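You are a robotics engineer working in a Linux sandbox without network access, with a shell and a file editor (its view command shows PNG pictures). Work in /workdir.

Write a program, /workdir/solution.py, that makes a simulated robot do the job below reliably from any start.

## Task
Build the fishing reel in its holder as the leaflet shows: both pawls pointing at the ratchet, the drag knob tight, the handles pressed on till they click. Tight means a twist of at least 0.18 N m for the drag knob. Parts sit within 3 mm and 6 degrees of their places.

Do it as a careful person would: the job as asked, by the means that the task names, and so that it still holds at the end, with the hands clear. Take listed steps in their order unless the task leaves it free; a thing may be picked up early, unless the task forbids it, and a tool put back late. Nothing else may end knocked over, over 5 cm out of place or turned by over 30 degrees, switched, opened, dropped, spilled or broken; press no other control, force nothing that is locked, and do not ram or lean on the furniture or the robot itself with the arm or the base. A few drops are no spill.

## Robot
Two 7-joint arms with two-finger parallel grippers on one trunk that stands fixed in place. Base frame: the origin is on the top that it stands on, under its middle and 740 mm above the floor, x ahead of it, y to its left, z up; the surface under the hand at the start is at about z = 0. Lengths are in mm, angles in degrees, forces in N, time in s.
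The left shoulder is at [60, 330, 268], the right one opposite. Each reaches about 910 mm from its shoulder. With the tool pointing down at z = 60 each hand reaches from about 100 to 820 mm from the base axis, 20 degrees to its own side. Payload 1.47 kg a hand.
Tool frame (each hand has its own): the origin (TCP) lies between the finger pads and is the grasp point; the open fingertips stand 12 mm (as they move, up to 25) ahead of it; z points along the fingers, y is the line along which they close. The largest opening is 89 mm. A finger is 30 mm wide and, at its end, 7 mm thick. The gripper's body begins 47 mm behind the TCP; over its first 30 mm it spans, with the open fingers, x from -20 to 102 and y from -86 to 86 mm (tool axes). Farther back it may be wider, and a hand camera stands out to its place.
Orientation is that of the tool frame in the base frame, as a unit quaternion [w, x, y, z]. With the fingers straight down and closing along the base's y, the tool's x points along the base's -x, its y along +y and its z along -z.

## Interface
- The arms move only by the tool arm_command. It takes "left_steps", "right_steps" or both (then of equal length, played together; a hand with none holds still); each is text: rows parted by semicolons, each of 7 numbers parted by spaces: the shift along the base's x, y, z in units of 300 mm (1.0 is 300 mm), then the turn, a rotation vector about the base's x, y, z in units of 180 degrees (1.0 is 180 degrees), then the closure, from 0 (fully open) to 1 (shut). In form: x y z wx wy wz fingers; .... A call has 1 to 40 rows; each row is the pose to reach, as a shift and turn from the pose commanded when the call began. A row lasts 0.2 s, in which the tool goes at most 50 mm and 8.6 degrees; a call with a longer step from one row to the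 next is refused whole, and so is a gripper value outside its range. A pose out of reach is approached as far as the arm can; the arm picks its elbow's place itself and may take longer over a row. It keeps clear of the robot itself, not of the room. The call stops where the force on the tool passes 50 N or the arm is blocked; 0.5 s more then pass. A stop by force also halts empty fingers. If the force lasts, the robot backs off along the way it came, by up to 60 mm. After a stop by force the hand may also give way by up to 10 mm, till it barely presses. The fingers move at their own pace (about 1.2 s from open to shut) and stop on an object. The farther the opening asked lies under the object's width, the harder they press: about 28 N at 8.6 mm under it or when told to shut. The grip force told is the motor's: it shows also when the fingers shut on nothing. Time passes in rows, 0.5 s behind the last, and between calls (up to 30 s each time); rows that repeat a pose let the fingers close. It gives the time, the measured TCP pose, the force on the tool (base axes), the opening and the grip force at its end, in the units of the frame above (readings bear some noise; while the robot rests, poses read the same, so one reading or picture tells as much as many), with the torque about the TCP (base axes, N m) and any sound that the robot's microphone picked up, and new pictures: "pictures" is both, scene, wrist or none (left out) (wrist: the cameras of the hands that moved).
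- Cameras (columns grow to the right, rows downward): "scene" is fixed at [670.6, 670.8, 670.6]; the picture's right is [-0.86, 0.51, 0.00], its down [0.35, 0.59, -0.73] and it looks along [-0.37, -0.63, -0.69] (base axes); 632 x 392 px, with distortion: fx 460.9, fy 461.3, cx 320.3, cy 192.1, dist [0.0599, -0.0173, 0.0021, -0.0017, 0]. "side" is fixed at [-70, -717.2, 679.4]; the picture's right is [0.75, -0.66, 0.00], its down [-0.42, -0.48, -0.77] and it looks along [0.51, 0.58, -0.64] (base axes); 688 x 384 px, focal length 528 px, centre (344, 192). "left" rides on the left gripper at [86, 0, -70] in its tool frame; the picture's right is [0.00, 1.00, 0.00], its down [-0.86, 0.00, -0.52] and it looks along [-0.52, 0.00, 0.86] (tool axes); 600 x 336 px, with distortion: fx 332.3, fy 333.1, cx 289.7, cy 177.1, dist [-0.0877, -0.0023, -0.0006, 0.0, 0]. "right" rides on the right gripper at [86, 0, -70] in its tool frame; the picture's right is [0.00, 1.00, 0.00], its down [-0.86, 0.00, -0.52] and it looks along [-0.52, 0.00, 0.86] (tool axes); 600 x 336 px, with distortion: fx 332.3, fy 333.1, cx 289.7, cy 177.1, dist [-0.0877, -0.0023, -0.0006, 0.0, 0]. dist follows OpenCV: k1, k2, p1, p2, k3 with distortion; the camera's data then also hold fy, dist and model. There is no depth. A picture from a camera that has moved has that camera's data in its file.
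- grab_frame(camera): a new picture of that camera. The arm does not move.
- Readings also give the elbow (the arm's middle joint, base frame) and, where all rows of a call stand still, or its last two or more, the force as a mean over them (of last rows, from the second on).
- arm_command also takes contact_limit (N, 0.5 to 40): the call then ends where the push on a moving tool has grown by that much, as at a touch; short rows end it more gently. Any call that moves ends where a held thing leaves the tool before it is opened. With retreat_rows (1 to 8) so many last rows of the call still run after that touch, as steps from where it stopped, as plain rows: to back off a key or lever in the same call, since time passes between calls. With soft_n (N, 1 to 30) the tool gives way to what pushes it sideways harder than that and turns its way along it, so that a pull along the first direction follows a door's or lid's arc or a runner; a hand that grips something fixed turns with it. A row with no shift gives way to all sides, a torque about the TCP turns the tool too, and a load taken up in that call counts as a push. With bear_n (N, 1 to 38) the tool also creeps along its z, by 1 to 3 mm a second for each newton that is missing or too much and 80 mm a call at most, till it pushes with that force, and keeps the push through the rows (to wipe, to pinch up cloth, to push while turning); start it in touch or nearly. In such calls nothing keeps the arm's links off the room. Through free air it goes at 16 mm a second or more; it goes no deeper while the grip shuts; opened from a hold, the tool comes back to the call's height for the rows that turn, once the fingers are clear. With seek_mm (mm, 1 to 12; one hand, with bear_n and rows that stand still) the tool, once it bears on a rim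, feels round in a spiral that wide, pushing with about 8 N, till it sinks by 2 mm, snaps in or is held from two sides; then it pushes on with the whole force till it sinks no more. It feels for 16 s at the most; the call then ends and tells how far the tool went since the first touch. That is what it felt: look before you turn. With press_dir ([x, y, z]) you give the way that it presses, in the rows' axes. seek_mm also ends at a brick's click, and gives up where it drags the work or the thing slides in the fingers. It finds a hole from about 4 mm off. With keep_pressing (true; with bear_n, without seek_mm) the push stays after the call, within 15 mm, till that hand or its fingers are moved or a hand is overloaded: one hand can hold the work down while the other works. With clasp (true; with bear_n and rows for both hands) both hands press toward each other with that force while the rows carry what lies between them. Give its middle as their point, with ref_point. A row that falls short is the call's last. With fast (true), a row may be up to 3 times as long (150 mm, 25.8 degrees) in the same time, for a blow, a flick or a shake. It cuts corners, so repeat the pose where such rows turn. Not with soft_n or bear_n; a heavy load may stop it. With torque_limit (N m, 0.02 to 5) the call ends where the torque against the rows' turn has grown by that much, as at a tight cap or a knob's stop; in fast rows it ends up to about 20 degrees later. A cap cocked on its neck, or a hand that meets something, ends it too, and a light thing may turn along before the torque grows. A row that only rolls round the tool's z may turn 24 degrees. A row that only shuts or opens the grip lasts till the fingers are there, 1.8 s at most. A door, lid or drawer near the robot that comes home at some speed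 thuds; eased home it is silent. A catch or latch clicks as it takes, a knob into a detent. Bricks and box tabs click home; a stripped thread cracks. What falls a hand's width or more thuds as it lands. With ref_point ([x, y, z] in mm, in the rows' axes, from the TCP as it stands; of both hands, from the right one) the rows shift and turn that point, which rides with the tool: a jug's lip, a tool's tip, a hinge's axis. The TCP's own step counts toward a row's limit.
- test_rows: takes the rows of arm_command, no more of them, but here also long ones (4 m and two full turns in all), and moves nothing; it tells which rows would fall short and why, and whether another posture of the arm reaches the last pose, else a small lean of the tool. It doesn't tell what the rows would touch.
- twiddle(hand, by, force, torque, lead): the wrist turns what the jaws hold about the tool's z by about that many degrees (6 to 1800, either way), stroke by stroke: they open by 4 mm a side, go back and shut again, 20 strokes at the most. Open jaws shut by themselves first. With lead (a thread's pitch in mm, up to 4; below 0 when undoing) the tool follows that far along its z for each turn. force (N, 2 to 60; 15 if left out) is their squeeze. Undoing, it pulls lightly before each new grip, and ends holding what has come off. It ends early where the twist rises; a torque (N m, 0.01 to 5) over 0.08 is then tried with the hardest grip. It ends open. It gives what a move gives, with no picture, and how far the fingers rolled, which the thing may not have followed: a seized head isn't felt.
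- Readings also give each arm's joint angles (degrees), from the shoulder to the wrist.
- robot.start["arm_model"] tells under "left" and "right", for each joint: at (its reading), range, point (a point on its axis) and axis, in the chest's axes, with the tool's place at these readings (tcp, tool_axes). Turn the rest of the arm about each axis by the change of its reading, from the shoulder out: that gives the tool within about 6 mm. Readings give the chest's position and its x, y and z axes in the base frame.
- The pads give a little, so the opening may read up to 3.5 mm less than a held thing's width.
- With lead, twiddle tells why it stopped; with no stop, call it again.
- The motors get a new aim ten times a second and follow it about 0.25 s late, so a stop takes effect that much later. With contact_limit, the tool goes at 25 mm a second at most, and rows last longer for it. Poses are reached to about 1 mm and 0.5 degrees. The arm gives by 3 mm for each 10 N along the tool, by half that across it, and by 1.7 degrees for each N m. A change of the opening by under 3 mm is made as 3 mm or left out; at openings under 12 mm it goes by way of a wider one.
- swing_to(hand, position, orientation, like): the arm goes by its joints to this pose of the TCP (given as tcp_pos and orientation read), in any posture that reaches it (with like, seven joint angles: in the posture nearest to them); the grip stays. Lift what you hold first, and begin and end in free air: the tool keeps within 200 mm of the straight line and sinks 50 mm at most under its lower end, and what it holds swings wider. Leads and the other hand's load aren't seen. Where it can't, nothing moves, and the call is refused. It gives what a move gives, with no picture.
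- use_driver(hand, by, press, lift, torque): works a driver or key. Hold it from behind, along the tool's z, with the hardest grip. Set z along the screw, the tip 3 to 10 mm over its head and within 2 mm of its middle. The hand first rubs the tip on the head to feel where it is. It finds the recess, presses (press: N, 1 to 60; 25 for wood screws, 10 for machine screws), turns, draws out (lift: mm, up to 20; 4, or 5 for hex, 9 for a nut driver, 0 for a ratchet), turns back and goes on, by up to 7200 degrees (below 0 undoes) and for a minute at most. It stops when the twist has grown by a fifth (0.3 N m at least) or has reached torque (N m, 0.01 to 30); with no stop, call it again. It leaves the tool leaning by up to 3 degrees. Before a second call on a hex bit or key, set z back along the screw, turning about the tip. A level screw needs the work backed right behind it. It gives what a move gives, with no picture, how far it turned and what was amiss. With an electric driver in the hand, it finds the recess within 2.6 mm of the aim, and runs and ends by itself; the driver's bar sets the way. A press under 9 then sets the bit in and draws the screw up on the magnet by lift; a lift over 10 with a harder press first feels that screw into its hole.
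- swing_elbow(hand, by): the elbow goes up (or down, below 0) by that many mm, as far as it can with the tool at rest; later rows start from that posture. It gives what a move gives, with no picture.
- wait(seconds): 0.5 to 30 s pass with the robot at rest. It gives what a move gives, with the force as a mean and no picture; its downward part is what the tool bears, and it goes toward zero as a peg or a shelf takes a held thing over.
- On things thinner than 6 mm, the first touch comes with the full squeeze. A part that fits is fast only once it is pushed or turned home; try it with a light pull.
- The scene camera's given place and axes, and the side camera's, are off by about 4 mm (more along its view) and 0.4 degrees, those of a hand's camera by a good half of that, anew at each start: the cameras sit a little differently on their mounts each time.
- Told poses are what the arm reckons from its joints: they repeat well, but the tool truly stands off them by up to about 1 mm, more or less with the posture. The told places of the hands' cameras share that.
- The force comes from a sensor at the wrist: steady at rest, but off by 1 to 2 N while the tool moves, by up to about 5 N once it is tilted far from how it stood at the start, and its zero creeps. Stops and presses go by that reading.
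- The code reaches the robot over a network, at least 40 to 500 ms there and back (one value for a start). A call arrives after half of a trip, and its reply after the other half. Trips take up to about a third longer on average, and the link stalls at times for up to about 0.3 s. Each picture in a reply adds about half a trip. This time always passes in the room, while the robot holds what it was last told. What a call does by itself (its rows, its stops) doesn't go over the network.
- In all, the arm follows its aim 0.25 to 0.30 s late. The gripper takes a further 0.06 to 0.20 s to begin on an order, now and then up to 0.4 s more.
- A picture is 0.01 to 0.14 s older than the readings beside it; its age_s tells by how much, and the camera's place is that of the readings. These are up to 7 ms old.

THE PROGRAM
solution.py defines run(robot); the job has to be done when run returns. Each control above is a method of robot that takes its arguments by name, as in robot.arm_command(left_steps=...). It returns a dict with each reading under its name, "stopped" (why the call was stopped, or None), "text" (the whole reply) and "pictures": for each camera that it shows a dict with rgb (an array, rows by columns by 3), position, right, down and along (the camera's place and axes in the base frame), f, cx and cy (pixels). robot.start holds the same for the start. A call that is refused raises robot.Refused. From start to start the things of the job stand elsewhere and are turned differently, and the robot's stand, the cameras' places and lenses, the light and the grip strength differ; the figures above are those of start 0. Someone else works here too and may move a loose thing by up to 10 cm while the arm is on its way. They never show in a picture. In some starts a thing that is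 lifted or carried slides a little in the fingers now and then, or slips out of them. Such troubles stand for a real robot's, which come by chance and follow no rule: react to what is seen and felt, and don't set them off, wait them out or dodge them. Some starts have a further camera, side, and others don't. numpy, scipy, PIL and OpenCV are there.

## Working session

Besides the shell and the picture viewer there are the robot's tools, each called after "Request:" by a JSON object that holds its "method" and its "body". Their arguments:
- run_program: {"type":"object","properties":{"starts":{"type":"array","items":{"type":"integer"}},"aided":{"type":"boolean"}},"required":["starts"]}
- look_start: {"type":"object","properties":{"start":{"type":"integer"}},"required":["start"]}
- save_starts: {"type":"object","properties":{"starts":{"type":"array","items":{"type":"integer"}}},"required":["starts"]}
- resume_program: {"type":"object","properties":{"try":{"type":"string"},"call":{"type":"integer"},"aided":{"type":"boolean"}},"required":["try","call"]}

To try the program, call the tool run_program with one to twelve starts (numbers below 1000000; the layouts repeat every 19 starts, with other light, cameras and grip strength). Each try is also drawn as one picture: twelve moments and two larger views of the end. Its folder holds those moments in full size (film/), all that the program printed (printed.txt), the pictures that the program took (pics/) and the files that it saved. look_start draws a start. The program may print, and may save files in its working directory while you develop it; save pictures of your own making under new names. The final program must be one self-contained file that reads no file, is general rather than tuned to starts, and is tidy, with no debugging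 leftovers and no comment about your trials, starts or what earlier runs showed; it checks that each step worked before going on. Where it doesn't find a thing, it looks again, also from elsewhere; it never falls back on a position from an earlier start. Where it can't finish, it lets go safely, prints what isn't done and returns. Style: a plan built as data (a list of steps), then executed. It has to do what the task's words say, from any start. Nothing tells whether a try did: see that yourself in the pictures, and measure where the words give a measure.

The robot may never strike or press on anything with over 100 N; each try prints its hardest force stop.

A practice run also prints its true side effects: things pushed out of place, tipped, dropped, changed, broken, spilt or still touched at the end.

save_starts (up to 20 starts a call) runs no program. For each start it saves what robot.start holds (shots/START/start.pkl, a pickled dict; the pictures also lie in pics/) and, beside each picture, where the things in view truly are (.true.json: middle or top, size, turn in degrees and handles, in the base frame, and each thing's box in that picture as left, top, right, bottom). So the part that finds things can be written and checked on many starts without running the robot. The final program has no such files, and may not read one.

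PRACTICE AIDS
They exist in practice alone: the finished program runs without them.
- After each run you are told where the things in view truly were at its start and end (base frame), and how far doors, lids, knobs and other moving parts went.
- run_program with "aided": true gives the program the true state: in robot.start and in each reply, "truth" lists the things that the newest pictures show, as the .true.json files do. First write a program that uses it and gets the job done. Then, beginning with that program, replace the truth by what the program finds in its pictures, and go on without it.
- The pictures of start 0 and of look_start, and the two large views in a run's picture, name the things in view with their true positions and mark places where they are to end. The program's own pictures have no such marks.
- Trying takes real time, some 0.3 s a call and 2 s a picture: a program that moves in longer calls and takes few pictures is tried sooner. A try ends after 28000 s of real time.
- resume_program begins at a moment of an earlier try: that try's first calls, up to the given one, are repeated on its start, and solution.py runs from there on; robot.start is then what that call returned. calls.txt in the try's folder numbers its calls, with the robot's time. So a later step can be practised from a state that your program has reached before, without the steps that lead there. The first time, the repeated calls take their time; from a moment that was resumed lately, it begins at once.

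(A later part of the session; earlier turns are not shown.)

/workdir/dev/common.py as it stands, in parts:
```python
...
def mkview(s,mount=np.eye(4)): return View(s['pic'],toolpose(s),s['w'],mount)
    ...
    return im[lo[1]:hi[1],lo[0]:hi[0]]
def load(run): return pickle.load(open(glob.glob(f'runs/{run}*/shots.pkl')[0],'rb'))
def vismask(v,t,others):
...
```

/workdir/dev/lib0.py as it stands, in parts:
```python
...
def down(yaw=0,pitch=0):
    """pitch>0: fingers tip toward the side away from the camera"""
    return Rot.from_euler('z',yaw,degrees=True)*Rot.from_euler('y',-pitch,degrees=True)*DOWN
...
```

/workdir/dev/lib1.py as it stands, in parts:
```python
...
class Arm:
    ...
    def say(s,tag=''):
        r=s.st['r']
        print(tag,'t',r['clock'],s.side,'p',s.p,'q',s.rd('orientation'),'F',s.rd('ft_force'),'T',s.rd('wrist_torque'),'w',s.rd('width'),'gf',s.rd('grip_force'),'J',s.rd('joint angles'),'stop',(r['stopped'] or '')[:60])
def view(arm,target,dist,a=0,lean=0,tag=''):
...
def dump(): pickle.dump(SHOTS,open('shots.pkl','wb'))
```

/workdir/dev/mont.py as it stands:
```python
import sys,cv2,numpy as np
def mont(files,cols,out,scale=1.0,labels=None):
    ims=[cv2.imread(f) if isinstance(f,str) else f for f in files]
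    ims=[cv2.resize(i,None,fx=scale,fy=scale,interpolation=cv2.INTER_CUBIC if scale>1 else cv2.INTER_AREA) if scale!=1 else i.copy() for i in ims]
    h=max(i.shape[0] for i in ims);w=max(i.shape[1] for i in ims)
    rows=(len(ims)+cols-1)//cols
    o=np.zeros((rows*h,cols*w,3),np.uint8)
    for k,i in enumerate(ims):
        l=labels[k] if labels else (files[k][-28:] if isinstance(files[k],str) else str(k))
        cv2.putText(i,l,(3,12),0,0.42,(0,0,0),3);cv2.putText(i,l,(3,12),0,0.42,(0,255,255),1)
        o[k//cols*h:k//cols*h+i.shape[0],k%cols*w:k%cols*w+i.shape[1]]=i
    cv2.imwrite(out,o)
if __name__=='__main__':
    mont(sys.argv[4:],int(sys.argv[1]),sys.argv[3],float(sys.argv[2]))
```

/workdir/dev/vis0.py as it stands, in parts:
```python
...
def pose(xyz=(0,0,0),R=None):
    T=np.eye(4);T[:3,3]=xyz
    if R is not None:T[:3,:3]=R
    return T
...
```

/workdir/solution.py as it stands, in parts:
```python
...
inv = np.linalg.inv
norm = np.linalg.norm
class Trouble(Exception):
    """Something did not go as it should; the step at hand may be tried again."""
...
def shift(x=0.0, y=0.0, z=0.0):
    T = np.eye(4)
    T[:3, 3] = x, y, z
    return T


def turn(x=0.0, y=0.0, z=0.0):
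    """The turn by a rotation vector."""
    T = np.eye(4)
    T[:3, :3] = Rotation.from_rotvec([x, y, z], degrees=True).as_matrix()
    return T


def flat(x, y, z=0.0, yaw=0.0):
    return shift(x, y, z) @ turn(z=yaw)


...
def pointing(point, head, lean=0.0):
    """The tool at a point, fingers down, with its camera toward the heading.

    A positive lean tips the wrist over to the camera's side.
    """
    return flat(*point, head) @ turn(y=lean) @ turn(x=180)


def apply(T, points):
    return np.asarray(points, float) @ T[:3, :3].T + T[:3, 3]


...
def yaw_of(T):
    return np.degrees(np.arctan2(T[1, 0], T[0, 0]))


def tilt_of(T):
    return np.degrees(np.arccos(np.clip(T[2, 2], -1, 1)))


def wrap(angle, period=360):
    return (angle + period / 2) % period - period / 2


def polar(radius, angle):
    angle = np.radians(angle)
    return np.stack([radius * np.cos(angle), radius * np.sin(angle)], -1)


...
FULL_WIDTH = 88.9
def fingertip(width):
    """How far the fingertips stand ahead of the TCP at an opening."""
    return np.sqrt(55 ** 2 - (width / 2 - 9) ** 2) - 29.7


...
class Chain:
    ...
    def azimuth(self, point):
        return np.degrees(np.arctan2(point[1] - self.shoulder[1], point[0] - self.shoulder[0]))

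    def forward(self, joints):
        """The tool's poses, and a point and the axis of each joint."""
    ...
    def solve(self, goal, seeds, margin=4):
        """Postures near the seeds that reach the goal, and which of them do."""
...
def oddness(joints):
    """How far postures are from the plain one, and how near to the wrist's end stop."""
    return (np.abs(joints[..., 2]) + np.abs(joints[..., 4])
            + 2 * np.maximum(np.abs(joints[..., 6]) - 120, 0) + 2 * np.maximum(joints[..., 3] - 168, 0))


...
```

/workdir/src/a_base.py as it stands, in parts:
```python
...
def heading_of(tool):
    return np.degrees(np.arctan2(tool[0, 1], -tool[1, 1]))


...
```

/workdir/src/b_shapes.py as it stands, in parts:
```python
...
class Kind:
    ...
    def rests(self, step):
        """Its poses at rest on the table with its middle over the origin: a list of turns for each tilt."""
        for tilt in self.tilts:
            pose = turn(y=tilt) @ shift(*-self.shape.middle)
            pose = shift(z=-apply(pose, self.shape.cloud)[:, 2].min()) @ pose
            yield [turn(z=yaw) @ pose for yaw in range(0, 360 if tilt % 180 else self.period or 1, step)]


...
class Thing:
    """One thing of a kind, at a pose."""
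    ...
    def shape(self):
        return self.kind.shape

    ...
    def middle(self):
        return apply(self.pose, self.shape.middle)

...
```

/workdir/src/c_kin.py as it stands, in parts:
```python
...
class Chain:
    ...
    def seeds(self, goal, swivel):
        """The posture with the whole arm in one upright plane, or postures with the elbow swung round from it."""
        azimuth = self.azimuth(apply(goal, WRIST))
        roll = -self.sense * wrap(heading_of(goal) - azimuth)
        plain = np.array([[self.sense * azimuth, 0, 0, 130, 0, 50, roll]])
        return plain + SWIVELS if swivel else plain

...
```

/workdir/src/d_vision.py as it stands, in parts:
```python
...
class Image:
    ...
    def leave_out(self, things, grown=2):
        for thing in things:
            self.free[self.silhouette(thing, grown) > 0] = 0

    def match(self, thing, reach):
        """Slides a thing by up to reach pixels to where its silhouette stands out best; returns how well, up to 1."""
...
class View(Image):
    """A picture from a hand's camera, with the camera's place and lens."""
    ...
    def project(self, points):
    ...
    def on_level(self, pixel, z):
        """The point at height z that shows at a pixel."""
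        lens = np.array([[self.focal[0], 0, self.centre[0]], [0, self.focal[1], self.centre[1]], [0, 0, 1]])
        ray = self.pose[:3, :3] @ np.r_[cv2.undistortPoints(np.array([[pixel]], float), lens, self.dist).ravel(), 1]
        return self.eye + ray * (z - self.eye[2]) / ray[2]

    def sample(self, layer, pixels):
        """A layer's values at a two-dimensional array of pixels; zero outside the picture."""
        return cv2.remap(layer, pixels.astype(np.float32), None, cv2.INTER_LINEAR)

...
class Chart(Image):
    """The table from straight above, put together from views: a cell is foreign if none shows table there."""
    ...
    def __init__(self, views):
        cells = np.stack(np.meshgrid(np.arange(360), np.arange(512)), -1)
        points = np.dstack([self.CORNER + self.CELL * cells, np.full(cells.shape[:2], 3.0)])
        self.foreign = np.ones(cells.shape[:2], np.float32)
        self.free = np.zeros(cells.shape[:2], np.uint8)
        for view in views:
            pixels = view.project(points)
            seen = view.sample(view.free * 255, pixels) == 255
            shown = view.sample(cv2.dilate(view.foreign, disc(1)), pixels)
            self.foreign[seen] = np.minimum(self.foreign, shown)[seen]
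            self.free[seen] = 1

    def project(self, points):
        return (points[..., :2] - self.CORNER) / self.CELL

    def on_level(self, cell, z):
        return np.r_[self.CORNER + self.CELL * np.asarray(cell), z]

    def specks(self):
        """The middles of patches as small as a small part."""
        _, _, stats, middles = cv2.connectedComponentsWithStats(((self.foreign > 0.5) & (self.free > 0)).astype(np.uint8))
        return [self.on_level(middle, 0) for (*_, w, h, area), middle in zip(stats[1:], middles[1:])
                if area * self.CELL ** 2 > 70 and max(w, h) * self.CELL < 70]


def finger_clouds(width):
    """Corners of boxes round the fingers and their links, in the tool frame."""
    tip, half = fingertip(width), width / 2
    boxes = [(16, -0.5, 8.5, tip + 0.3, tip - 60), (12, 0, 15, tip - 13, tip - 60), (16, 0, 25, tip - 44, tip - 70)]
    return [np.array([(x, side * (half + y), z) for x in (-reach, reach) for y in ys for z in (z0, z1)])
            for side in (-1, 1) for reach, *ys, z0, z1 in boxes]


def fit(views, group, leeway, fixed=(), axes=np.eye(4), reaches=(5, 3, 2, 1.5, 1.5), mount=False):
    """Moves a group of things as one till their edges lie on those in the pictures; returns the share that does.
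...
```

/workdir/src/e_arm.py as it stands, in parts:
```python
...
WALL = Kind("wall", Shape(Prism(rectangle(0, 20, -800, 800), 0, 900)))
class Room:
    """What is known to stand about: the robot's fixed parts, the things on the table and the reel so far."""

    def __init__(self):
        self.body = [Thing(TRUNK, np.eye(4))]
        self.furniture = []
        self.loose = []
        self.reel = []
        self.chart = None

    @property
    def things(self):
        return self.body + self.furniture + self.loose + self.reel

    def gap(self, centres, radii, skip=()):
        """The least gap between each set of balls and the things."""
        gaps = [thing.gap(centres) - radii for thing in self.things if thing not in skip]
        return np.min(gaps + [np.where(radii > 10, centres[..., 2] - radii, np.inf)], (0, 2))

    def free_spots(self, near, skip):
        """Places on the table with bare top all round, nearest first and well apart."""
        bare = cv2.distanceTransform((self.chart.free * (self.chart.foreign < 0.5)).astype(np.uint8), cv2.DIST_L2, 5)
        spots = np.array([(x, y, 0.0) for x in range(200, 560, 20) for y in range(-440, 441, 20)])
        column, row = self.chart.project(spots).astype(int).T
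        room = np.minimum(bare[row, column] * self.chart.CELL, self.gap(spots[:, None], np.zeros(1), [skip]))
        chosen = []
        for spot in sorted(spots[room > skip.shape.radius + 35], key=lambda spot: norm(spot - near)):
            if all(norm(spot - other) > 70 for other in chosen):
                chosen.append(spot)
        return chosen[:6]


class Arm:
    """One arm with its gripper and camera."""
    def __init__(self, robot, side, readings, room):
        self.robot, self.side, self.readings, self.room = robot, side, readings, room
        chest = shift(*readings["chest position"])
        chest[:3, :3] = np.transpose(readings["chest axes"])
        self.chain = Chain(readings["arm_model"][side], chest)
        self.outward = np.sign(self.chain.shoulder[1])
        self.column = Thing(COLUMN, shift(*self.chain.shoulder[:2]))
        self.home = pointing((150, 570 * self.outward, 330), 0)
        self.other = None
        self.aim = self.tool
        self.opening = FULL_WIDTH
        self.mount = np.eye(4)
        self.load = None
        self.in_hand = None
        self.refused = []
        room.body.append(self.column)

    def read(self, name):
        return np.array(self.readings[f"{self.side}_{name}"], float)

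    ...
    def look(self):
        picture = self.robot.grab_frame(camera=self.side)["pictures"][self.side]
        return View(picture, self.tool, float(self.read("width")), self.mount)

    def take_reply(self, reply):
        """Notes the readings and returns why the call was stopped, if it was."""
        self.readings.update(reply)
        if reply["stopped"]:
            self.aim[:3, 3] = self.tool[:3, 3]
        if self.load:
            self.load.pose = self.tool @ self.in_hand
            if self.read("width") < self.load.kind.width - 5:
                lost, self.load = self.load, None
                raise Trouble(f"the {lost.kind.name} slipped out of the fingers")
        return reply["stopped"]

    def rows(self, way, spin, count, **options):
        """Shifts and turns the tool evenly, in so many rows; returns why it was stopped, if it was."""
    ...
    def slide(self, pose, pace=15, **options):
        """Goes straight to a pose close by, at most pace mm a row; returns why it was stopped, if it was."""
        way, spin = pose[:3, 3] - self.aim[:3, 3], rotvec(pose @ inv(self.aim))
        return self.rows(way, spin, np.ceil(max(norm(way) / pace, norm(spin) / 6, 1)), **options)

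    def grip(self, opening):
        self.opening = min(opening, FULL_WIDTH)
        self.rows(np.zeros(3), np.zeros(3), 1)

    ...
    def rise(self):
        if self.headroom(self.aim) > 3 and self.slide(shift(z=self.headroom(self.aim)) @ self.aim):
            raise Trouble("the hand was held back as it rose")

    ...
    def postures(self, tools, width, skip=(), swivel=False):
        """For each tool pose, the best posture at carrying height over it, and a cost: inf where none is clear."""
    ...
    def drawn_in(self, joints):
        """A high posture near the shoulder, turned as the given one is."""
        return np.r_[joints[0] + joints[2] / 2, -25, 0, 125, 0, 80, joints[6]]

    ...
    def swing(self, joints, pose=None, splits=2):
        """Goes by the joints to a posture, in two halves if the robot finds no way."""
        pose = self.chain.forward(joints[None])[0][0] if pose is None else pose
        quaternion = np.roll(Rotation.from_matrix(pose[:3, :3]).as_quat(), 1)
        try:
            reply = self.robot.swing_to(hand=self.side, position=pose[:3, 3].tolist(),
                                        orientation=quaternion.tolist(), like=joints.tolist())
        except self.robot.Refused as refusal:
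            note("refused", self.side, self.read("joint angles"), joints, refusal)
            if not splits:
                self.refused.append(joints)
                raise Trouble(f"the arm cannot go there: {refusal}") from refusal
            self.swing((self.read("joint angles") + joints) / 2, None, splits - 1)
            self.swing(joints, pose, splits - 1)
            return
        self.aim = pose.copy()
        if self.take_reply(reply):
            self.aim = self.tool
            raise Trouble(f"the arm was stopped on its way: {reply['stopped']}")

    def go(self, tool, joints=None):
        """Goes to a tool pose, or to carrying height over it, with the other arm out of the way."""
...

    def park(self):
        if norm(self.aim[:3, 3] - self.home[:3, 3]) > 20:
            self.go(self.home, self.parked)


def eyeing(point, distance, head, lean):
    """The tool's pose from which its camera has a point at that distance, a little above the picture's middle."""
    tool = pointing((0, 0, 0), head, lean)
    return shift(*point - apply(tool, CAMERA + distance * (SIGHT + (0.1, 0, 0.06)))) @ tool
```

```bash
cd /workdir && python3 - <<'E'
s=open('src/e_arm.py').read()
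s=s.replace('''    @property
    def parked(self):
        return self.chain.solve(self.home[None], self.chain.seeds(self.home, False))[0][0]

''','')
s=s.replace('''        self.other = None
''','''        self.parked = self.chain.solve(self.home[None], self.chain.seeds(self.home, False))[0][0]
        self.other = None
''')
s=s.replace("        return np.r_[joints[0] + joints[2] / 2, -25, 0, 125, 0, 80, joints[6]]","""        azimuth = self.chain.azimuth(self.chain.forward(joints[None])[0][0, :3, 3])
        return np.r_[self.chain.sense * azimuth, -25, 0, 125, 0, 80, joints[6]]""")
s=s.replace("            self.aim[:3, 3] = self.tool[:3, 3]\n","            self.aim = self.tool\n").replace("""            self.aim = self.tool
            raise Trouble(f"the arm was stopped""","""            raise Trouble(f"the arm was stopped""")
s=s.replace('''    def park(self):
        if norm(self.aim[:3, 3] - self.home[:3, 3]) > 20:
''','''    @property
    def idle(self):
        return norm(self.aim[:3, 3] - self.home[:3, 3]) < 20

    def park(self):
        if not self.idle:
''')
s=s.replace("        self.loose = []\n","        self.glimpsed = []\n        self.loose = []\n").replace("self.furniture + self.loose","self.furniture + self.glimpsed + self.loose")
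s=s.replace('''    """What is known to stand about: the robot's fixed parts, the things on the table and the reel so far."""''','''    """What is known to stand about. Things on the table are glimpsed at first, and loose once seen from close by."""''')
s=s.replace("(self.chart.free * (self.chart.foreign < 0.5)).astype(np.uint8)","self.chart.bare")
open('src/e_arm.py','w').write(s)

s=open('src/d_vision.py').read()
s=s.replace('''            self.free[seen] = 1

''','''            self.free[seen] = 1
        _, labels, stats, _ = cv2.connectedComponentsWithStats(self.free * (self.foreign < 0.5), connectivity=4)
        self.bare = (labels == 1 + stats[1:, cv2.CC_STAT_AREA].argmax()).astype(np.uint8)
        self.table = cv2.convexHull(cv2.findNonZero(self.bare))
        self.far_edge = self.on_level(self.table[:, 0].max(0), 0)[0]

''')
a=s.index('    def specks(');b=s.index('def finger_clouds')
s=s[:a]+'''    def specks(self):
        """The middles of patches on the table that are as small as a small part."""
        _, _, stats, middles = cv2.connectedComponentsWithStats(self.free * (self.foreign > 0.5))
        return [self.on_level(middle, 0) for (*_, w, h, area), middle in zip(stats[1:], middles[1:])
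                if area * self.CELL ** 2 > 70 and max(w, h) * self.CELL < 80
                and cv2.pointPolygonTest(self.table, tuple(middle), True) > 2]


'''+s[b:]
s+='''def settle(view, thing, fixed=(), reaches=(5, 3, 2, 1.5, 1.5)):
    """Fits a thing that rests on something level."""
    turns = thing.kind.period or 20 < tilt_of(thing.pose) < 160
    return fit([view], [thing], (3, 3, 0, 0, 0, 10 if turns else 0), fixed, reaches=reaches)


def recognise(view, point, kinds):
    """The thing of one of the kinds that lies on the table near a point, or None."""
    tries = [Thing(kind, shift(*point[:2]) @ rest) for kind in kinds for rests in kind.rests(15) for rest in rests]
    covers = np.array([view.match(thing, 24) for thing in tries])
    tries = [thing for thing, cover in zip(tries, covers) if cover > max(covers.max() - 0.12, 0.35)]
    scores = [settle(view, thing) * view.match(thing, 0) for thing in tries]
    note("recognise", point, ranking(tries, scores), covers.max())
    return tries[np.argmax(scores)] if tries and max(scores) > 0.2 else None


'''
open('src/d_vision.py','w').write(s)
E
cat > src/f_job.py <<'E'
# ---------------------------------------------------------------- finding and moving parts

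SURVEY = [(450, 300, 0, -31), (340, 430, 90, -31), (310, 330, 0, -10), (210, 120, -20, -31), (330, 40, -90, -31)]
CALIBRATION = [(240, -70, 0), (240, 100, 0), (360, 100, -31), (240, 10, -31), (240, 10, 8)]
SPARE = 8       # by so much the fingers stand wider than a part before they take it and after they let go


@dataclass
class Way:
    """How a part is carried: the tool's pose on it, the pose that it is to get, and the postures over both ends."""
    arm: Arm
    part: Thing
    grasp: np.ndarray
    goal: np.ndarray
    start: np.ndarray
    end: np.ndarray


def upright(part):
    return tilt_of(part.pose) < 20


def grasps_from_above(part):
    """Tool poses, in the part's frame, with the fingers straight down."""
    kind = part.kind
    if upright(part):
        return [pointing((0, 0, kind.tips + fingertip(kind.width)), head) for head in kind.heads]
    over = np.r_[part.middle[:2], part.middle[2] - kind.width / 2 + 2 + fingertip(kind.width)]
    return [inv(part.pose) @ pointing(over, yaw_of(part.pose @ turn(y=-90)) + head) for head in (0, 180)]


def grasps_to_stand(part):
    """Tool poses on a lying part that lean so far over its top end that it can be stood up."""
    along = flat(*part.middle[:2], part.middle[2] - part.kind.width / 2, yaw_of(part.pose @ turn(y=-90)))
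    corner = shift(15, 0, -fingertip(part.kind.width))
    return [inv(part.pose) @ along @ pointing((6, 0, 2), 180, lean) @ corner for lean in (-58, -50, -65)]


class Bench:
    """The two arms at the table: they find parts and carry them about."""

    def __init__(self, robot):
        self.readings = dict(robot.start)
        self.room = Room()
        self.arms = [Arm(robot, side, self.readings, self.room) for side in ("left", "right")]
        self.arms[0].other, self.arms[1].other = self.arms[::-1]
        self.surveys = 0

    def busy_first(self):
        return sorted(self.arms, key=lambda arm: arm.idle)

    def survey(self):
        """Looks over the whole table, each time from somewhat different places, and notes what lies there."""
        room, views = self.room, []
        aside = 20 * np.sin(2.0 * self.surveys)
        self.surveys += 1
        for arm in self.busy_first():
            arm.rise()
            arm.grip(FULL_WIDTH)
            for x, y, head, lean in SURVEY:
                arm.go(pointing((x + abs(aside), (y + aside) * arm.outward, 330), (head + aside) * arm.outward, lean))
                views.append(arm.look())
                views[-1].leave_out(room.body + room.reel[1:])
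        chart = room.chart = Chart(views)

        def search(kind, yaws, near=(350, 0), reach=620):
            thing, score = chart.search(kind, [flat(*near, 0, yaw) for yaw in yaws], int(reach / chart.CELL))
            note("chart", kind.name, thing.pose[:2, 3], yaw_of(thing.pose), score)
            if score < 0.45:
                return []
            chart.leave_out([thing], 3)
            return [thing]

        room.furniture = room.furniture or (search(LEAFLET, range(-24, 25, 2), (620, 0), 300)
                                            + [Thing(WALL, shift(chart.far_edge))])
        room.reel = room.reel or search(HOLDER, range(-20, 21, 2))
        chart.leave_out(room.furniture + room.reel, 3)
        fitted = [thing.kind for thing in room.reel]
        room.loose = []
        room.glimpsed = [thing for kind in (FRAME, SPOOL, BOARD) if kind not in fitted
                         for thing in search(kind, [0] if kind is SPOOL else range(0, kind.period, 6))]
        room.glimpsed += [Thing(STRANGER, shift(*speck)) for speck in chart.specks()]
        note("specks", [thing.pose[:2, 3] for thing in room.glimpsed], chart.far_edge)

    def view_of(self, point, distance, heads=range(0, 360, 30), leans=(-10, -31, 10), arms=None):
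        """A picture of a point, by whichever hand gets there more easily, and that hand; None if neither does."""
        tools = [eyeing(point, distance, head, lean) for lean in leans for head in heads]
        options = []
        for arm in arms or self.arms:
            joints, costs = arm.postures(tools, FULL_WIDTH)
            costs += 40 * (np.arange(len(tools)) // len(heads)) + 30 * arm.idle + norm(point - arm.chain.shoulder) / 10
            options += zip(costs, [arm] * len(tools), tools, joints)
        cost, arm, tool, joints = min(options, key=lambda option: option[0])
        if cost == np.inf:
            return None
        arm.rise()
        arm.grip(FULL_WIDTH)
        arm.go(tool, joints)
        return arm.look()

    def inspect(self, glimpse):
        """Takes a close look at something glimpsed, and at small things round it."""
        room = self.room
        view = self.view_of(glimpse.middle, 240)
        near = [glimpse] + [thing for thing in room.glimpsed if thing.kind is STRANGER and thing is not glimpse
                            and view and norm(view.project(thing.middle) - view.centre) < 130]
        for thing in near:
            room.glimpsed.remove(thing)
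            found = None
            if view:
                view.leave_out([other for other in room.things if other.kind not in (STRANGER, WALL)])
                found = recognise(view, thing.middle, SMALL if thing.kind is STRANGER else [thing.kind])
            if found or not view or view.sample(view.foreign, view.project(thing.middle)[None, None]) > 0.5:
                room.loose.append(found or Thing(STRANGER, thing.pose))
            if found and found.kind is BOARD:
                for peg in PEGS:
                    washers = [Thing(kind, found.pose @ peg) for kind in (CORK, BRASS)]
                    scores = [settle(view, washer) for washer in washers]
                    note("peg", scores)
                    if max(scores) > 0.35:
                        room.loose.append(washers[np.argmax(scores)])

    def find(self, kind):
        """A loose part of that kind."""
        room = self.room
        hints = [kind] + [BOARD] * (kind in (CORK, BRASS)) + [STRANGER] * (kind in SMALL)
        for again in range(3):
            if again:
                self.survey()
            while True:
                for thing in room.loose:
                    if thing.kind is kind:
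                        return thing
                glimpses = [thing for thing in room.glimpsed if thing.kind in hints]
                if not glimpses:
                    break
                self.inspect(min(glimpses, key=lambda thing: (hints.index(thing.kind), norm(thing.middle))))
        raise Trouble(f"no {kind.name} is to be seen")

    def way(self, part, grasps, goals):
        """The easiest way to bring a part to one of the goals with one of the grasps, or None."""
        width = part.kind.width + SPARE
        for swivel in (False, True):
            options = []
            for arm in self.arms:
                starts, costs = arm.postures([part.pose @ grasp for grasp in grasps], width, [part], swivel)
                note("grasps", arm.side, swivel, np.isfinite(costs).sum(), costs.min())
                picks = [i for i in np.argsort(costs)[:max(200 // len(goals), 4)] if costs[i] < np.inf]
                pairs = [(i, goal) for i in picks for goal in goals]
                if pairs:
                    ends, more = arm.postures([goal @ grasps[i] for i, goal in pairs], width, [part])
                    options += [(costs[i] + cost + norm(part.middle - arm.chain.shoulder) / 5 + abs(end[6] - starts[i, 6]) / 20,
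                                 Way(arm, part, grasps[i], goal, starts[i], end))
                                for (i, goal), end, cost in zip(pairs, ends, more) if cost < np.inf]
            if options:
                return min(options, key=lambda option: option[0])[1]
        return None

    def way_for(self, part, goals):
        """The way to one of the goals if the part stands, or to a free spot where it is to stand if it lies."""
        if upright(part):
            return self.way(part, grasps_from_above(part), goals)
        spots = self.room.free_spots(part.middle, part)
        return self.way(part, grasps_to_stand(part), [flat(*spot, yaw) for spot in spots for yaw in range(0, 360, 30)])

    def fetch(self, kind, goals):
        """Takes a part that can go to one of the goals; it is stood up or put somewhere handier first if need be."""
        for _ in range(4):
            part = self.find(kind)
            way = self.way_for(part, goals)
            ready = way and upright(part)
            way = way or self.way_aside(part, goals)
            self.pick(way)
            if ready:
                return way
            self.set_down(way)
        raise Trouble(f"the {kind.name} could not be made ready")

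    def way_aside(self, part, goals):
        """A way to a free spot from which the part can be taken further."""
        lies = part.pose
        rest = shift(*-np.r_[part.middle[:2], 0]) @ lies
        for spot in self.room.free_spots((part.middle + self.room.reel[0].middle) / 2, part):
            places = [flat(*spot, yaw) @ rest for yaw in range(0, 360, 45)]
            while way := places and self.way(part, grasps_from_above(part), places):
                part.pose = way.goal
                further = self.way_for(part, goals)
                part.pose = lies
                if further:
                    return way
                places = [place for place in places if place is not way.goal]
        self.room.loose.remove(part)
        raise Trouble(f"the {part.kind.name} is out of reach")

    def pick(self, way):
        arm, part, room = way.arm, way.part, self.room
        arm.rise()
        arm.grip(part.kind.width + SPARE)
        arm.go(part.pose @ way.grasp, way.start)
        room.loose.remove(part)
        for height in (40, 6):
            view = arm.look()
            share = settle(view, part, room.reel, (7, 5, 3, 2, 1.5, 1.5))
            note("pick look", part, share)
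            if share < 0.25:
                raise Trouble(f"the {part.kind.name} is no longer where it was")
            if arm.slide(shift(z=height) @ part.pose @ way.grasp, 5, contact_limit=4):
                raise Trouble(f"the fingers met something over the {part.kind.name}")
        arm.slide(part.pose @ way.grasp, 1.5, contact_limit=3)
        short = norm((inv(arm.tool) @ part.pose @ way.grasp)[:3, 3])
        if short > 2.5:
            raise Trouble(f"the fingers met something beside the {part.kind.name}")
        arm.grip(0)
        note("gripped", arm.read("width"), short, arm.read("ft_force"))
        if abs(arm.read("width") - part.kind.width) > 2.5:
            arm.grip(part.kind.width + SPARE)
            raise Trouble(f"the {part.kind.name} is not in the fingers as it should be")
        in_hand = inv(arm.tool) @ part.pose
        arm.load, arm.in_hand = part, shift(y=-apply(in_hand, part.shape.middle)[1]) @ in_hand
        arm.rise()
        self.watch_load(arm, arm.look())

    def watch_load(self, arm, view):
        """Notes how the part sits in the fingers now."""
        part = arm.load
        share = fit([view], [part], (0.7, 0.3, 0.2, 0, 0, 2 * bool(part.kind.period)), axes=view.tool, reaches=(3, 2, 1.5, 1.5))
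        note("load", part, share, (inv(view.tool) @ part.pose @ inv(arm.in_hand))[:3, 3])
        arm.in_hand = inv(view.tool) @ part.pose

    def set_down(self, way):
        """Puts the part that is held on the table."""
        arm, part = way.arm, way.part
        arm.go(way.goal @ way.grasp, way.end)
        self.watch_load(arm, arm.look())
        for height, pace in ((5, 5), (-3, 1)):
            if arm.slide(shift(z=height) @ way.goal @ inv(arm.in_hand), pace, contact_limit=2.5):
                break
        note("set down", part, (part.pose @ inv(way.goal))[2, 3])
        self.let_go(arm)
        self.room.glimpsed.append(Thing(STRANGER, shift(*part.middle[:2])) if part.kind in SMALL else part)

    def let_go(self, arm, spare=SPARE):
        arm.load = None
        arm.grip(arm.read("width") + spare)
        arm.rise()


E
cat > src/g_plan.py <<'E'
# ---------------------------------------------------------------- the steps

class Survey:
    """Finds the holder and the parts."""

    def __str__(self):
        return "look over the table"

    def do(self, bench):
        for arm in bench.arms:
            arm.slide(shift(z=max(350 - arm.aim[2, 3], 0)) @ arm.aim, 40)
        bench.survey()
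        if not bench.room.reel:
            raise Trouble("the holder is not to be seen")


class Calibrate:
    """Finds how each camera sits on its hand, from views of the holder."""

    def __str__(self):
        return "measure the cameras on the holder"

    def do(self, bench):
        holder, = bench.room.reel
        top = apply(holder.pose, (0, 0, 16))
        for arm in bench.busy_first():
            views = [bench.view_of(top, distance, [(head - 20) * arm.outward], [lean], [arm])
                     for distance, head, lean in CALIBRATION]
            views = [view for view in views if view]
            share = len(views) > 2 and fit(views, [holder], (5, 5, 0.1, 0, 0, 3), mount=True,
                                           reaches=(12, 9, 6, 4, 3, 2, 1.5, 1.5))
            note("calibrated", arm.side, len(views), share, holder, views[0].told, views[0].pose)
            if share < 0.35:
                raise Trouble("the holder does not look as it should")
            arm.mount = inv(views[0].told) @ views[0].pose


def last(bench, kind):
    return next(thing for thing in reversed(bench.room.reel) if thing.kind is kind)


def sight_reel(bench, view, load=()):
    """Brings the reel to where a view shows it: first with its holder, then alone, since it has play in there."""
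    reel = bench.room.reel
    share = fit([view], reel, (1.5, 1.5, 0.5, 0, 0, 0.5), load)
    note("reel", reel[0], share)
    if reel[1:]:
        inner = fit([view], reel[1:], (0.5, 0.5, 0, 0, 0, 2), [reel[0], *load], reaches=(4, 3, 2, 1.5))
        note("frame", inv(reel[0].pose) @ reel[1].pose, inner)
    if share < 0.2:
        raise Trouble("the reel does not look as it should")


def view_reel(bench):
    """A view of the reel from over its middle, with the reel brought to where that shows it."""
    holder = bench.room.reel[0]
    view = bench.view_of(apply(holder.pose, (0, 0, 40)), 215, [yaw_of(holder.pose)], [-12], bench.busy_first()[:1])
    sight_reel(bench, view)
    return view


PROBES = [(0, 0), (0, 0), *polar(1.0, np.array([0, 180, 90, 270])), *polar(2.0, np.arange(0, 360, 45))]


@dataclass
class Put:
    """Puts a part on its seat, which is given in the frame of the part that bears it."""
    kind: Kind
    on: Kind
    seat: np.ndarray
    lead_in: float          # how far over the seat the part begins to go on
    slack: float = 1.5      # how far over the seat it may stay
    turns_free: bool = True

    def __str__(self):
        return f"put the {self.kind.name} on the {self.on.name}"

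    def do(self, bench):
        base = last(bench, self.on)
        yaws = range(0, 360, 15 if self.turns_free else self.kind.period)
        way = bench.fetch(self.kind, [base.pose @ self.seat @ turn(z=yaw) for yaw in yaws])
        arm, part = way.arm, way.part
        seat = inv(base.pose) @ way.goal
        arm.go(way.goal @ way.grasp, way.end)
        self.lower(bench, arm, base, seat)
        bench.let_go(arm, 6)
        bench.room.reel.append(part)
        self.check(bench, part, base, seat)

    def lower(self, bench, arm, base, seat):
        """Aims by the camera and lowers gently; where the part is held up, tries a little to each side."""
        def tool_at(height, probe=(0, 0)):
            return shift(*arm.aim[:2, :2] @ probe, height) @ base.pose @ seat @ inv(arm.in_hand)

        height = self.lead_in + 6
        for number, probe in enumerate(PROBES):
            on_its_way = height < self.lead_in - 2
            if not on_its_way:
                arm.slide(tool_at(height), 5, contact_limit=4)
                if number < 2:
                    view = arm.look()
                    sight_reel(bench, view, [arm.load])
                    bench.watch_load(arm, view)
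            probe = np.multiply(probe, 0.5 if on_its_way else 1)
            arm.slide(tool_at(height - (2 if number == 0 else 0), probe), 2, contact_limit=4)
            for level, pace in ((self.lead_in - 14, 1.2), (3, 3), (-2.5, 1.2)):
                if 0 < level < height or level < -2:
                    if arm.slide(tool_at(level, probe), pace, contact_limit=min(3 + 2 * number * on_its_way, 12)):
                        break
            height = (inv(base.pose @ seat) @ arm.load.pose)[2, 3]
            note("lowered", self.kind.name, number, probe, height, self.lead_in, arm.read("ft_force"), (inv(base.pose @ seat) @ arm.load.pose)[:2, 3])
            if height < self.slack:
                return
            height += 1 if height < self.lead_in - 3 else 3
        raise Trouble(f"the {self.kind.name} does not go on")

    def check(self, bench, part, base, seat):
        """Looks whether the part sits as it should; if not, it counts as loose again."""
        room = bench.room
        view = view_reel(bench)
        share = fit([view], [part], (0.5, 0.5, 1, 0, 0, 8 * bool(part.kind.period)), room.reel)
        error = inv(base.pose @ seat) @ part.pose
        note("check", part, share, error[:3, 3], yaw_of(error))
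        if share < 0.25 or norm(error[:2, 3]) > 2 or error[2, 3] > self.slack + 1 or (
                not self.turns_free and abs(yaw_of(error)) > 3):
            room.reel.remove(part)
            room.loose.append(part)
            raise Trouble(f"the {part.kind.name} does not sit as it should")


@dataclass
class Tighten:
    """Screws the knob down, stroke by stroke, till it takes the twist."""
    torque: float
    seat: float             # the height on the frame at which the knob comes to bear
    pitch: float = 1.25
    stroke: float = 225

    def __str__(self):
        return "tighten the drag knob"

    def do(self, bench):
        arm, knob, frame = bench.busy_first()[0], last(bench, KNOB), last(bench, FRAME)
        axis = apply(frame.pose, (0, 0, self.seat + 4 + fingertip(KNOB.width)))
        first = arm.chain.azimuth(axis) + self.stroke / 2
        start = pointing(axis, first + wrap(yaw_of(knob.pose) - first, KNOB.period))
        arm.grip(KNOB.width + 12)
        arm.go(start)
        if arm.slide(start, 4, contact_limit=4):
            raise Trouble("the fingers met something beside the drag knob")
        pace, tight = 15, False
        for stroke in range(20):
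            zero = arm.read("wrist_torque")[2]
            arm.grip(0)
            turned = 0
            while turned < self.stroke - 3 and not tight:
                rest = self.stroke - turned if pace > 2 else 3
                stopped = arm.rows((0, 0, -rest / 360 * self.pitch), (0, 0, -rest), np.ceil(rest / pace), torque_limit=0.07 if pace > 2 else 0.3)
                turned = (heading_of(start) - heading_of(arm.aim) + 30) % 360 - 30
                twist = abs(arm.read("wrist_torque")[2] - zero)
                note("turn", stroke, turned, twist, stopped, arm.read("width"), arm.read("ft_force"), arm.tool[:3, 3] - axis)
                pace = 1.5 if stopped else pace
                tight = twist >= self.torque
            if tight:
                arm.rows((0, 0, 0), (0, 0, 3), 2)
                note("back", arm.read("wrist_torque"))
                break
            arm.grip(KNOB.width + 12)
            arm.rows(start[:3, 3] - arm.aim[:3, 3], (0, 0, turned), np.ceil(turned / 23))
        bench.let_go(arm, 12)
        knob.pose = flat(*apply(frame.pose, (0, 0, self.seat)), heading_of(arm.aim))
        view = view_reel(bench)
        share = fit([view], [knob], (0.3, 0.3, 3, 0, 0, 8), bench.room.reel)
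        note("knob", share, (inv(frame.pose) @ knob.pose)[:3, 3])
        if not tight:
            raise Trouble("the drag knob does not get tight")


@dataclass
class Press:
    """Presses the handle that was put on last with shut fingertips till it clicks."""
    most: float = 44

    def __str__(self):
        return "press the handle home"

    def do(self, bench):
        arm, handle = bench.busy_first()[0], last(bench, HANDLE)
        top = apply(handle.pose, (0, 0, HANDLE.shape.height + fingertip(0)))
        outward = yaw_of(last(bench, SPOOL).pose)
        tools = [pointing(top, outward + head) for head in (0, 180)]
        joints, costs = arm.postures(tools, 0, [handle])
        arm.grip(0)
        arm.go(tools[costs.argmin()], joints[costs.argmin()])
        arm.slide(shift(z=5) @ tools[costs.argmin()], 5, contact_limit=4)
        zero = arm.read("ft_force")[2]
        clicked, push = False, 0
        while not clicked and push < self.most - 6 and arm.tool[2, 3] > top[2] - 25:
            arm.rows((0, 0, -1.8), (0, 0, 0), 2)
            push = arm.read("ft_force")[2] - zero
            clicked = "click" in bench.readings["text"]
            note("press", arm.tool[2, 3] - top[2], push, clicked)
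        arm.rise()
        if not clicked:
            raise Trouble("the handle did not click")


PLAN = [
    Survey(),
    Calibrate(),
    Put(FRAME, on=HOLDER, seat=flat(0, 0, 16, -90), lead_in=8, turns_free=False),
    Put(RATCHET, on=FRAME, seat=flat(0, 0, 4), lead_in=69),
    Put(PAWL, on=FRAME, seat=flat(32.5, 0, 4, 180), lead_in=14, turns_free=False),
    Put(PAWL, on=FRAME, seat=flat(-32.5, 0, 4, 0), lead_in=14, turns_free=False),
    Put(CORK, on=FRAME, seat=flat(0, 0, 17), lead_in=56),
    Put(SPOOL, on=FRAME, seat=flat(0, 0, 22), lead_in=51, turns_free=False),
    Put(BRASS, on=FRAME, seat=flat(0, 0, 57), lead_in=16),
    Put(KNOB, on=FRAME, seat=flat(0, 0, 69), lead_in=4, slack=2),
    Tighten(torque=0.25, seat=61),
    Put(HANDLE, on=SPOOL, seat=flat(40, 0, 25), lead_in=12, slack=9),
    Press(),
    Put(HANDLE, on=SPOOL, seat=flat(-40, 0, 25), lead_in=12, slack=9),
    Press(),
]
ATTEMPTS = 4


def free_hands(bench):
    """Puts down what is held, opens the fingers and takes them up from the work."""
    for arm in bench.arms:
        if arm.load:
            part = arm.load
            arm.rise()
            rest = shift(z=-apply(part.pose, part.shape.cloud)[:, 2].min()) @ shift(*-part.middle[:2]) @ part.pose
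            goals = [flat(*spot, yaw) @ rest for spot in bench.room.free_spots(part.middle, part)
                     for yaw in range(0, 360, 45)]
            grasp = inv(arm.in_hand)
            ends, costs = arm.postures([goal @ grasp for goal in goals], part.kind.width + SPARE)
            bench.set_down(Way(arm, part, grasp, goals[costs.argmin()], None, ends[costs.argmin()]))
        arm.rise()


def run(robot):
    bench = Bench(robot)
    for number, step in enumerate(PLAN):
        for attempt in range(ATTEMPTS):
            try:
                note("STEP", step, attempt)
                free_hands(bench)
                step.do(bench)
                break
            except Trouble as trouble:
                print(f"{step}: {trouble}")
        else:
            print("Not done:", "; ".join(map(str, PLAN[number:])))
            break
    else:
        print("The reel is built.")
    free_hands(bench)
    for arm in bench.busy_first():
        arm.park()
E
cat > src/z_dev.py <<'E'


import pickle, time, traceback, builtins
np.set_printoptions(suppress=True, precision=2, linewidth=250)
_LOG = open("log.txt", "w"); _SH = []; _ST = {}
def _f(a):
    if isinstance(a, Thing): return a.kind.name + _f(a.pose)
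    if isinstance(a, np.ndarray) and a.shape == (4, 4): return "[%.2f %.2f %.2f y%.1f t%.1f]" % (*a[:3, 3], yaw_of(a), tilt_of(a))
    if isinstance(a, (float, np.floating)): return "%.2f" % a
    if isinstance(a, (list, tuple)): return "[" + " ".join(map(_f, a)) + "]"
    return str(a)
def note(*a):
    _LOG.write("%6.1f #%d c%d " % (_ST["r"]["clock"], len(_SH) - 1, _ST["n"]) + " ".join(map(_f, a)) + "\n"); _LOG.flush()
def ranking(tries, scores):
    out = {}
    for t, s in sorted(zip(tries, scores), key=lambda p: -p[1]):
        out.setdefault((t.kind.name, round(tilt_of(t.pose)), int(np.sign(t.pose[:2, 2] @ tries[int(np.argmax(scores))].pose[:2, 2]))), (t, s))
    return list(out.values())[:4]
def print(*a):
    note("PRINT", *a); _ST.setdefault("out", []).append(" ".join(map(str, a))[:110])
_look, _take, _init = Arm.look, Arm.take_reply, Bench.__init__
def _look2(self):
    g = self.robot.grab_frame(camera=self.side); _ST["n"] += 1; r = self.readings; s = self.side
    _SH.append(dict(side=s, pic=g["pictures"][s], p=r[s + "_tcp_pos"], q=r[s + "_orientation"], w=r[s + "_width"], J=r[s + "_joint angles"], truth=g.get("truth"), mount=self.mount, clock=r["clock"],
                    load=self.load and (self.load.kind.name, self.load.pose), things=[(t.kind.name, t.pose) for t in self.room.things], reel=[(t.kind.name, t.pose) for t in self.room.reel]))
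    return View(g["pictures"][s], self.tool, float(self.read("width")), self.mount)
def _take2(self, reply):
    _ST["n"] += 1; _ST["r"] = reply
    extra = {k: v for k, v in reply.items() if not k.startswith(("left_", "right_", "chest")) and k not in ("text", "clock", "pictures", "truth", "stopped")}
    if extra or (reply["stopped"] and "as at a touch" not in reply["stopped"]): note("reply", self.side, reply["stopped"], extra, reply[self.side + "_tcp_pos"])
    return _take(self, reply)
Arm.look, Arm.take_reply = _look2, _take2
_run = run
def run(robot):
    _ST.update(r=robot.start, n=0)
    try: _run(robot)
    except Exception:
        note(traceback.format_exc()); print(traceback.format_exc()[-105:])
    finally:
        pickle.dump(_SH, open("shots.pkl", "wb")); builtins.print("\n".join(_ST.get("out", [])[-5:]))
E
cat > dev/build.sh <<'E'
#!/bin/bash
cd /workdir
if [ "$1" = final ]; then cat src/[a-y]_*.py | grep -v '^ *note(' > solution.py; else cat src/[a-z]_*.py > solution.py; fi
python3 -m py_compile solution.py && wc -l solution.py
E
chmod +x dev/build.sh; dev/build.sh
cat > dev/t5.py <<'E'
exec(open('dev/common.py').read())
def note(*a): pass
K={'reel frame':FRAME,'brass ratchet':RATCHET,'steel pawl':PAWL,'cork washer':CORK,'reel spool':SPOOL,'brass washer':BRASS,'drag knob':KNOB,'reel handle':HANDLE,'peg board':BOARD,'fishing reel leaflet':LEAFLET}
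for k in (0,1,2,4,5,8,9,10,11,14,15,18):
    S=load(f'011_start{k}' if k!=1 else '011_start1/../011_start1');T={}
    for s in S:
        for t in s['truth']: T[(t['name'],tuple(t['centre']))]=t
    class R: start=pickle.load(open(f'shots/{k}/start.pkl','rb'))
    b=Bench(R);room=b.room;V=[mkview(s) for s in S[:8]]
    for v in V: v.leave_out(room.body)
    c=room.chart=Chart(V)
    room.reel=[c.search(HOLDER,[flat(350,0)],250)[0]];room.furniture=[c.search(LEAFLET,[flat(620,0,0,y) for y in range(-24,25,2)],120)[0],Thing(WALL,shift(c.far_edge))]
    for t in T.values():
        kd=K.get(t['name'])
        if kd in(None,LEAFLET): continue
        P=flat(*t['centre'][:2],t['foot_top_z'][0] if not t['tilt'] else 0,t['yaw'])
        if kd is FRAME: P=P@shift(0,14)
        if kd is PAWL: P=P@shift(-4)
        if t['tilt']: P=P@list(HANDLE.rests(360))[1][0]
        room.loose.append(Thing(kd,P))
    out=[];t0=time.time()
    for st in PLAN:
        if not isinstance(st,Put): continue
        p=[t for t in room.loose if t.kind is st.kind][0];base=last(b,st.on)
        goals=[base.pose@st.seat@turn(z=y) for y in range(0,360,15 if st.turns_free else st.kind.period)]
        w=b.way_for(p,goals);tag=''
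        if not w:
            try: w=b.way_aside(p,goals);tag='ASIDE'
            except Trouble: out.append(f'{st.kind.name} NONE {p.middle}');room.reel.append(Thing(st.kind,goals[0]));continue
        out.append(f'{st.kind.name[:3]}:{w.arm.side[0]}{oddness(w.start):.0f}/{oddness(w.end):.0f}{tag}');room.loose.remove(p);room.reel.append(Thing(st.kind,goals[0]))
    print(k,round(c.far_edge),' '.join(out),round(time.time()-t0))
E
sed -i "s#def load(run): return pickle.load(open(glob.glob(f'runs/{run}\*/shots.pkl')\[0\],'rb'))#def load(run): return pickle.load(open((glob.glob(f'runs/{run}/shots.pkl') or glob.glob(f'runs/{run}*/shots.pkl'))[0],'rb'))#" dev/common.py; python3 dev/t5.py
```

```text
1405 solution.py
Still running in the background as job /tmp/bash_jobs.1000/035aa147af0a (pid 2988).
```

```bash
cd /workdir && kill -- -$(cat /tmp/bash_jobs.1000/035aa147af0a/pid); cat /tmp/bash_jobs.1000/035aa147af0a/stdout /tmp/bash_jobs.1000/035aa147af0a/stderr; wc -l src/*; sed -i 's/^for k in (0,1,2,4,5,8,9,10,11,14,15,18):/for k in map(int,sys.argv[1:]):/' dev/t5.py; timeout 200 python3 -u -m cProfile -s cumtime dev/t5.py 0 | head -50
```

```text
1405 solution.py
   81 src/a_base.py
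  218 src/b_shapes.py
  103 src/c_kin.py
  237 src/d_vision.py
  218 src/e_arm.py
  247 src/f_job.py
  261 src/g_plan.py
   40 src/z_dev.py
 1405 total
0 782 fra:l0/0 rat:l0/0 pawl NONE [365.47 304.12   6.  ] pawl NONE [419.57 239.73   6.  ] cor:l0/0 spo:l0/0 bra:l0/0 dra:r0/0 han:r119/2 han:r86/5 78
         51619859 function calls (51604669 primitive calls) in 78.802 seconds

   Ordered by: cumulative time

   ncalls  tottime  percall  cumtime  percall filename:lineno(function)
    403/1    0.027    0.000   78.843   78.843 {built-in method builtins.exec}
        1    0.002    0.002   78.843   78.843 t5.py:1(<module>)
      202    0.044    0.000   77.754    0.385 <string>:997(way)
     1197    0.165    0.000   77.669    0.065 <string>:771(postures)
        2    0.002    0.001   72.747   36.374 <string>:1036(way_aside)
     2803    7.698    0.003   57.639    0.021 <string>:355(solve)
      106    0.001    0.000   53.771    0.507 <string>:1016(way_for)
    89692   14.725    0.000   23.330    0.000 <string>:342(forward)
     2801    0.797    0.000   19.664    0.007 <string>:763(gap)
     5606    0.248    0.000   15.222    0.003 <string>:665(gap)
    89696    0.149    0.000   14.737    0.000 <string>:296(gap)
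    84090    3.325    0.000   14.227    0.000 <string>:57(rotvec)
    89696    0.230    0.000   12.565    0.000 <string>:207(gap)
   148446    2.445    0.000    6.867    0.000 <string>:136(gap)
    84098    5.284    0.000    5.953    0.000 _linalg.py:1689(svd)
   717849    2.823    0.000    4.986    0.000 _shape_base_impl.py:1211(tile)
    98150    2.485    0.000    4.854    0.000 <string>:172(gap)
    84090    1.731    0.000    4.483    0.000 numeric.py:1556(cross)
   837881    4.104    0.000    4.104    0.000 {method 'reduce' of 'numpy.ufunc' objects}
   344746    4.079    0.000    4.079    0.000 <string>:181(box_gap)
   168180    2.378    0.000    3.815    0.000 _linalg.py:382(solve)
   176564    0.837    0.000    3.557    0.000 _linalg.py:2623(norm)
    84098    1.561    0.000    3.030    0.000 numeric.py:2373(isclose)
   173792    1.584    0.000    2.692    0.000 _linalg.py:557(inv)
     5602    0.493    0.000    2.543    0.000 <string>:383(balls)
   252382    0.693    0.000    2.448    0.000 numeric.py:1482(moveaxis)
   972720    1.600    0.000    2.168    0.000 _twodim_base_impl.py:176(eye)
   185323    1.350    0.000    1.559    0.000 shape_base.py:380(stack)
       57    0.003    0.000    1.532    0.027 __init__.py:1(<module>)
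   504783    0.939    0.000    1.467    0.000 numeric.py:1420(normalize_axis_tuple)
    90573    1.014    0.000    1.418    0.000 _index_tricks_impl.py:344(__getitem__)
   336400    0.459    0.000    1.308    0.000 fromnumeric.py:89(_wrapreduction_any_all)
   510168    0.597    0.000    1.220    0.000 _linalg.py:207(_commonType)
   252294    0.182    0.000    1.186    0.000 fromnumeric.py:2589(all)
   105000    1.025    0.000    1.053    0.000 <string>:53(apply)
    98105    0.091    0.000    0.846    0.000 fromnumeric.py:3190(min)
   103709    0.174    0.000    0.784    0.000 fromnumeric.py:69(_wrapreduction)
    84098    0.510    0.000    0.761    0.000 _linalg.py:2380(det)
   510173    0.366    0.000    0.696    0.000 _ufunc_config.py:448(__enter__)
   232592    0.114    0.000    0.654    0.000 {method 'max' of 'numpy.ndarray' objects}
   168180    0.075    0.000    0.588    0.000 einsumfunc.py:1057(einsum)
   184248    0.131    0.000    0.575    0.000 fromnumeric.py:51(_wrapfunc)
    490/6    0.002    0.000    0.564    0.094 <frozen importlib._bootstrap>:1349(_find_and_load)
    489/6    0.002    0.000    0.564    0.094 <frozen importlib._bootstrap>:1304(_find_and_load_unlocked)
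```

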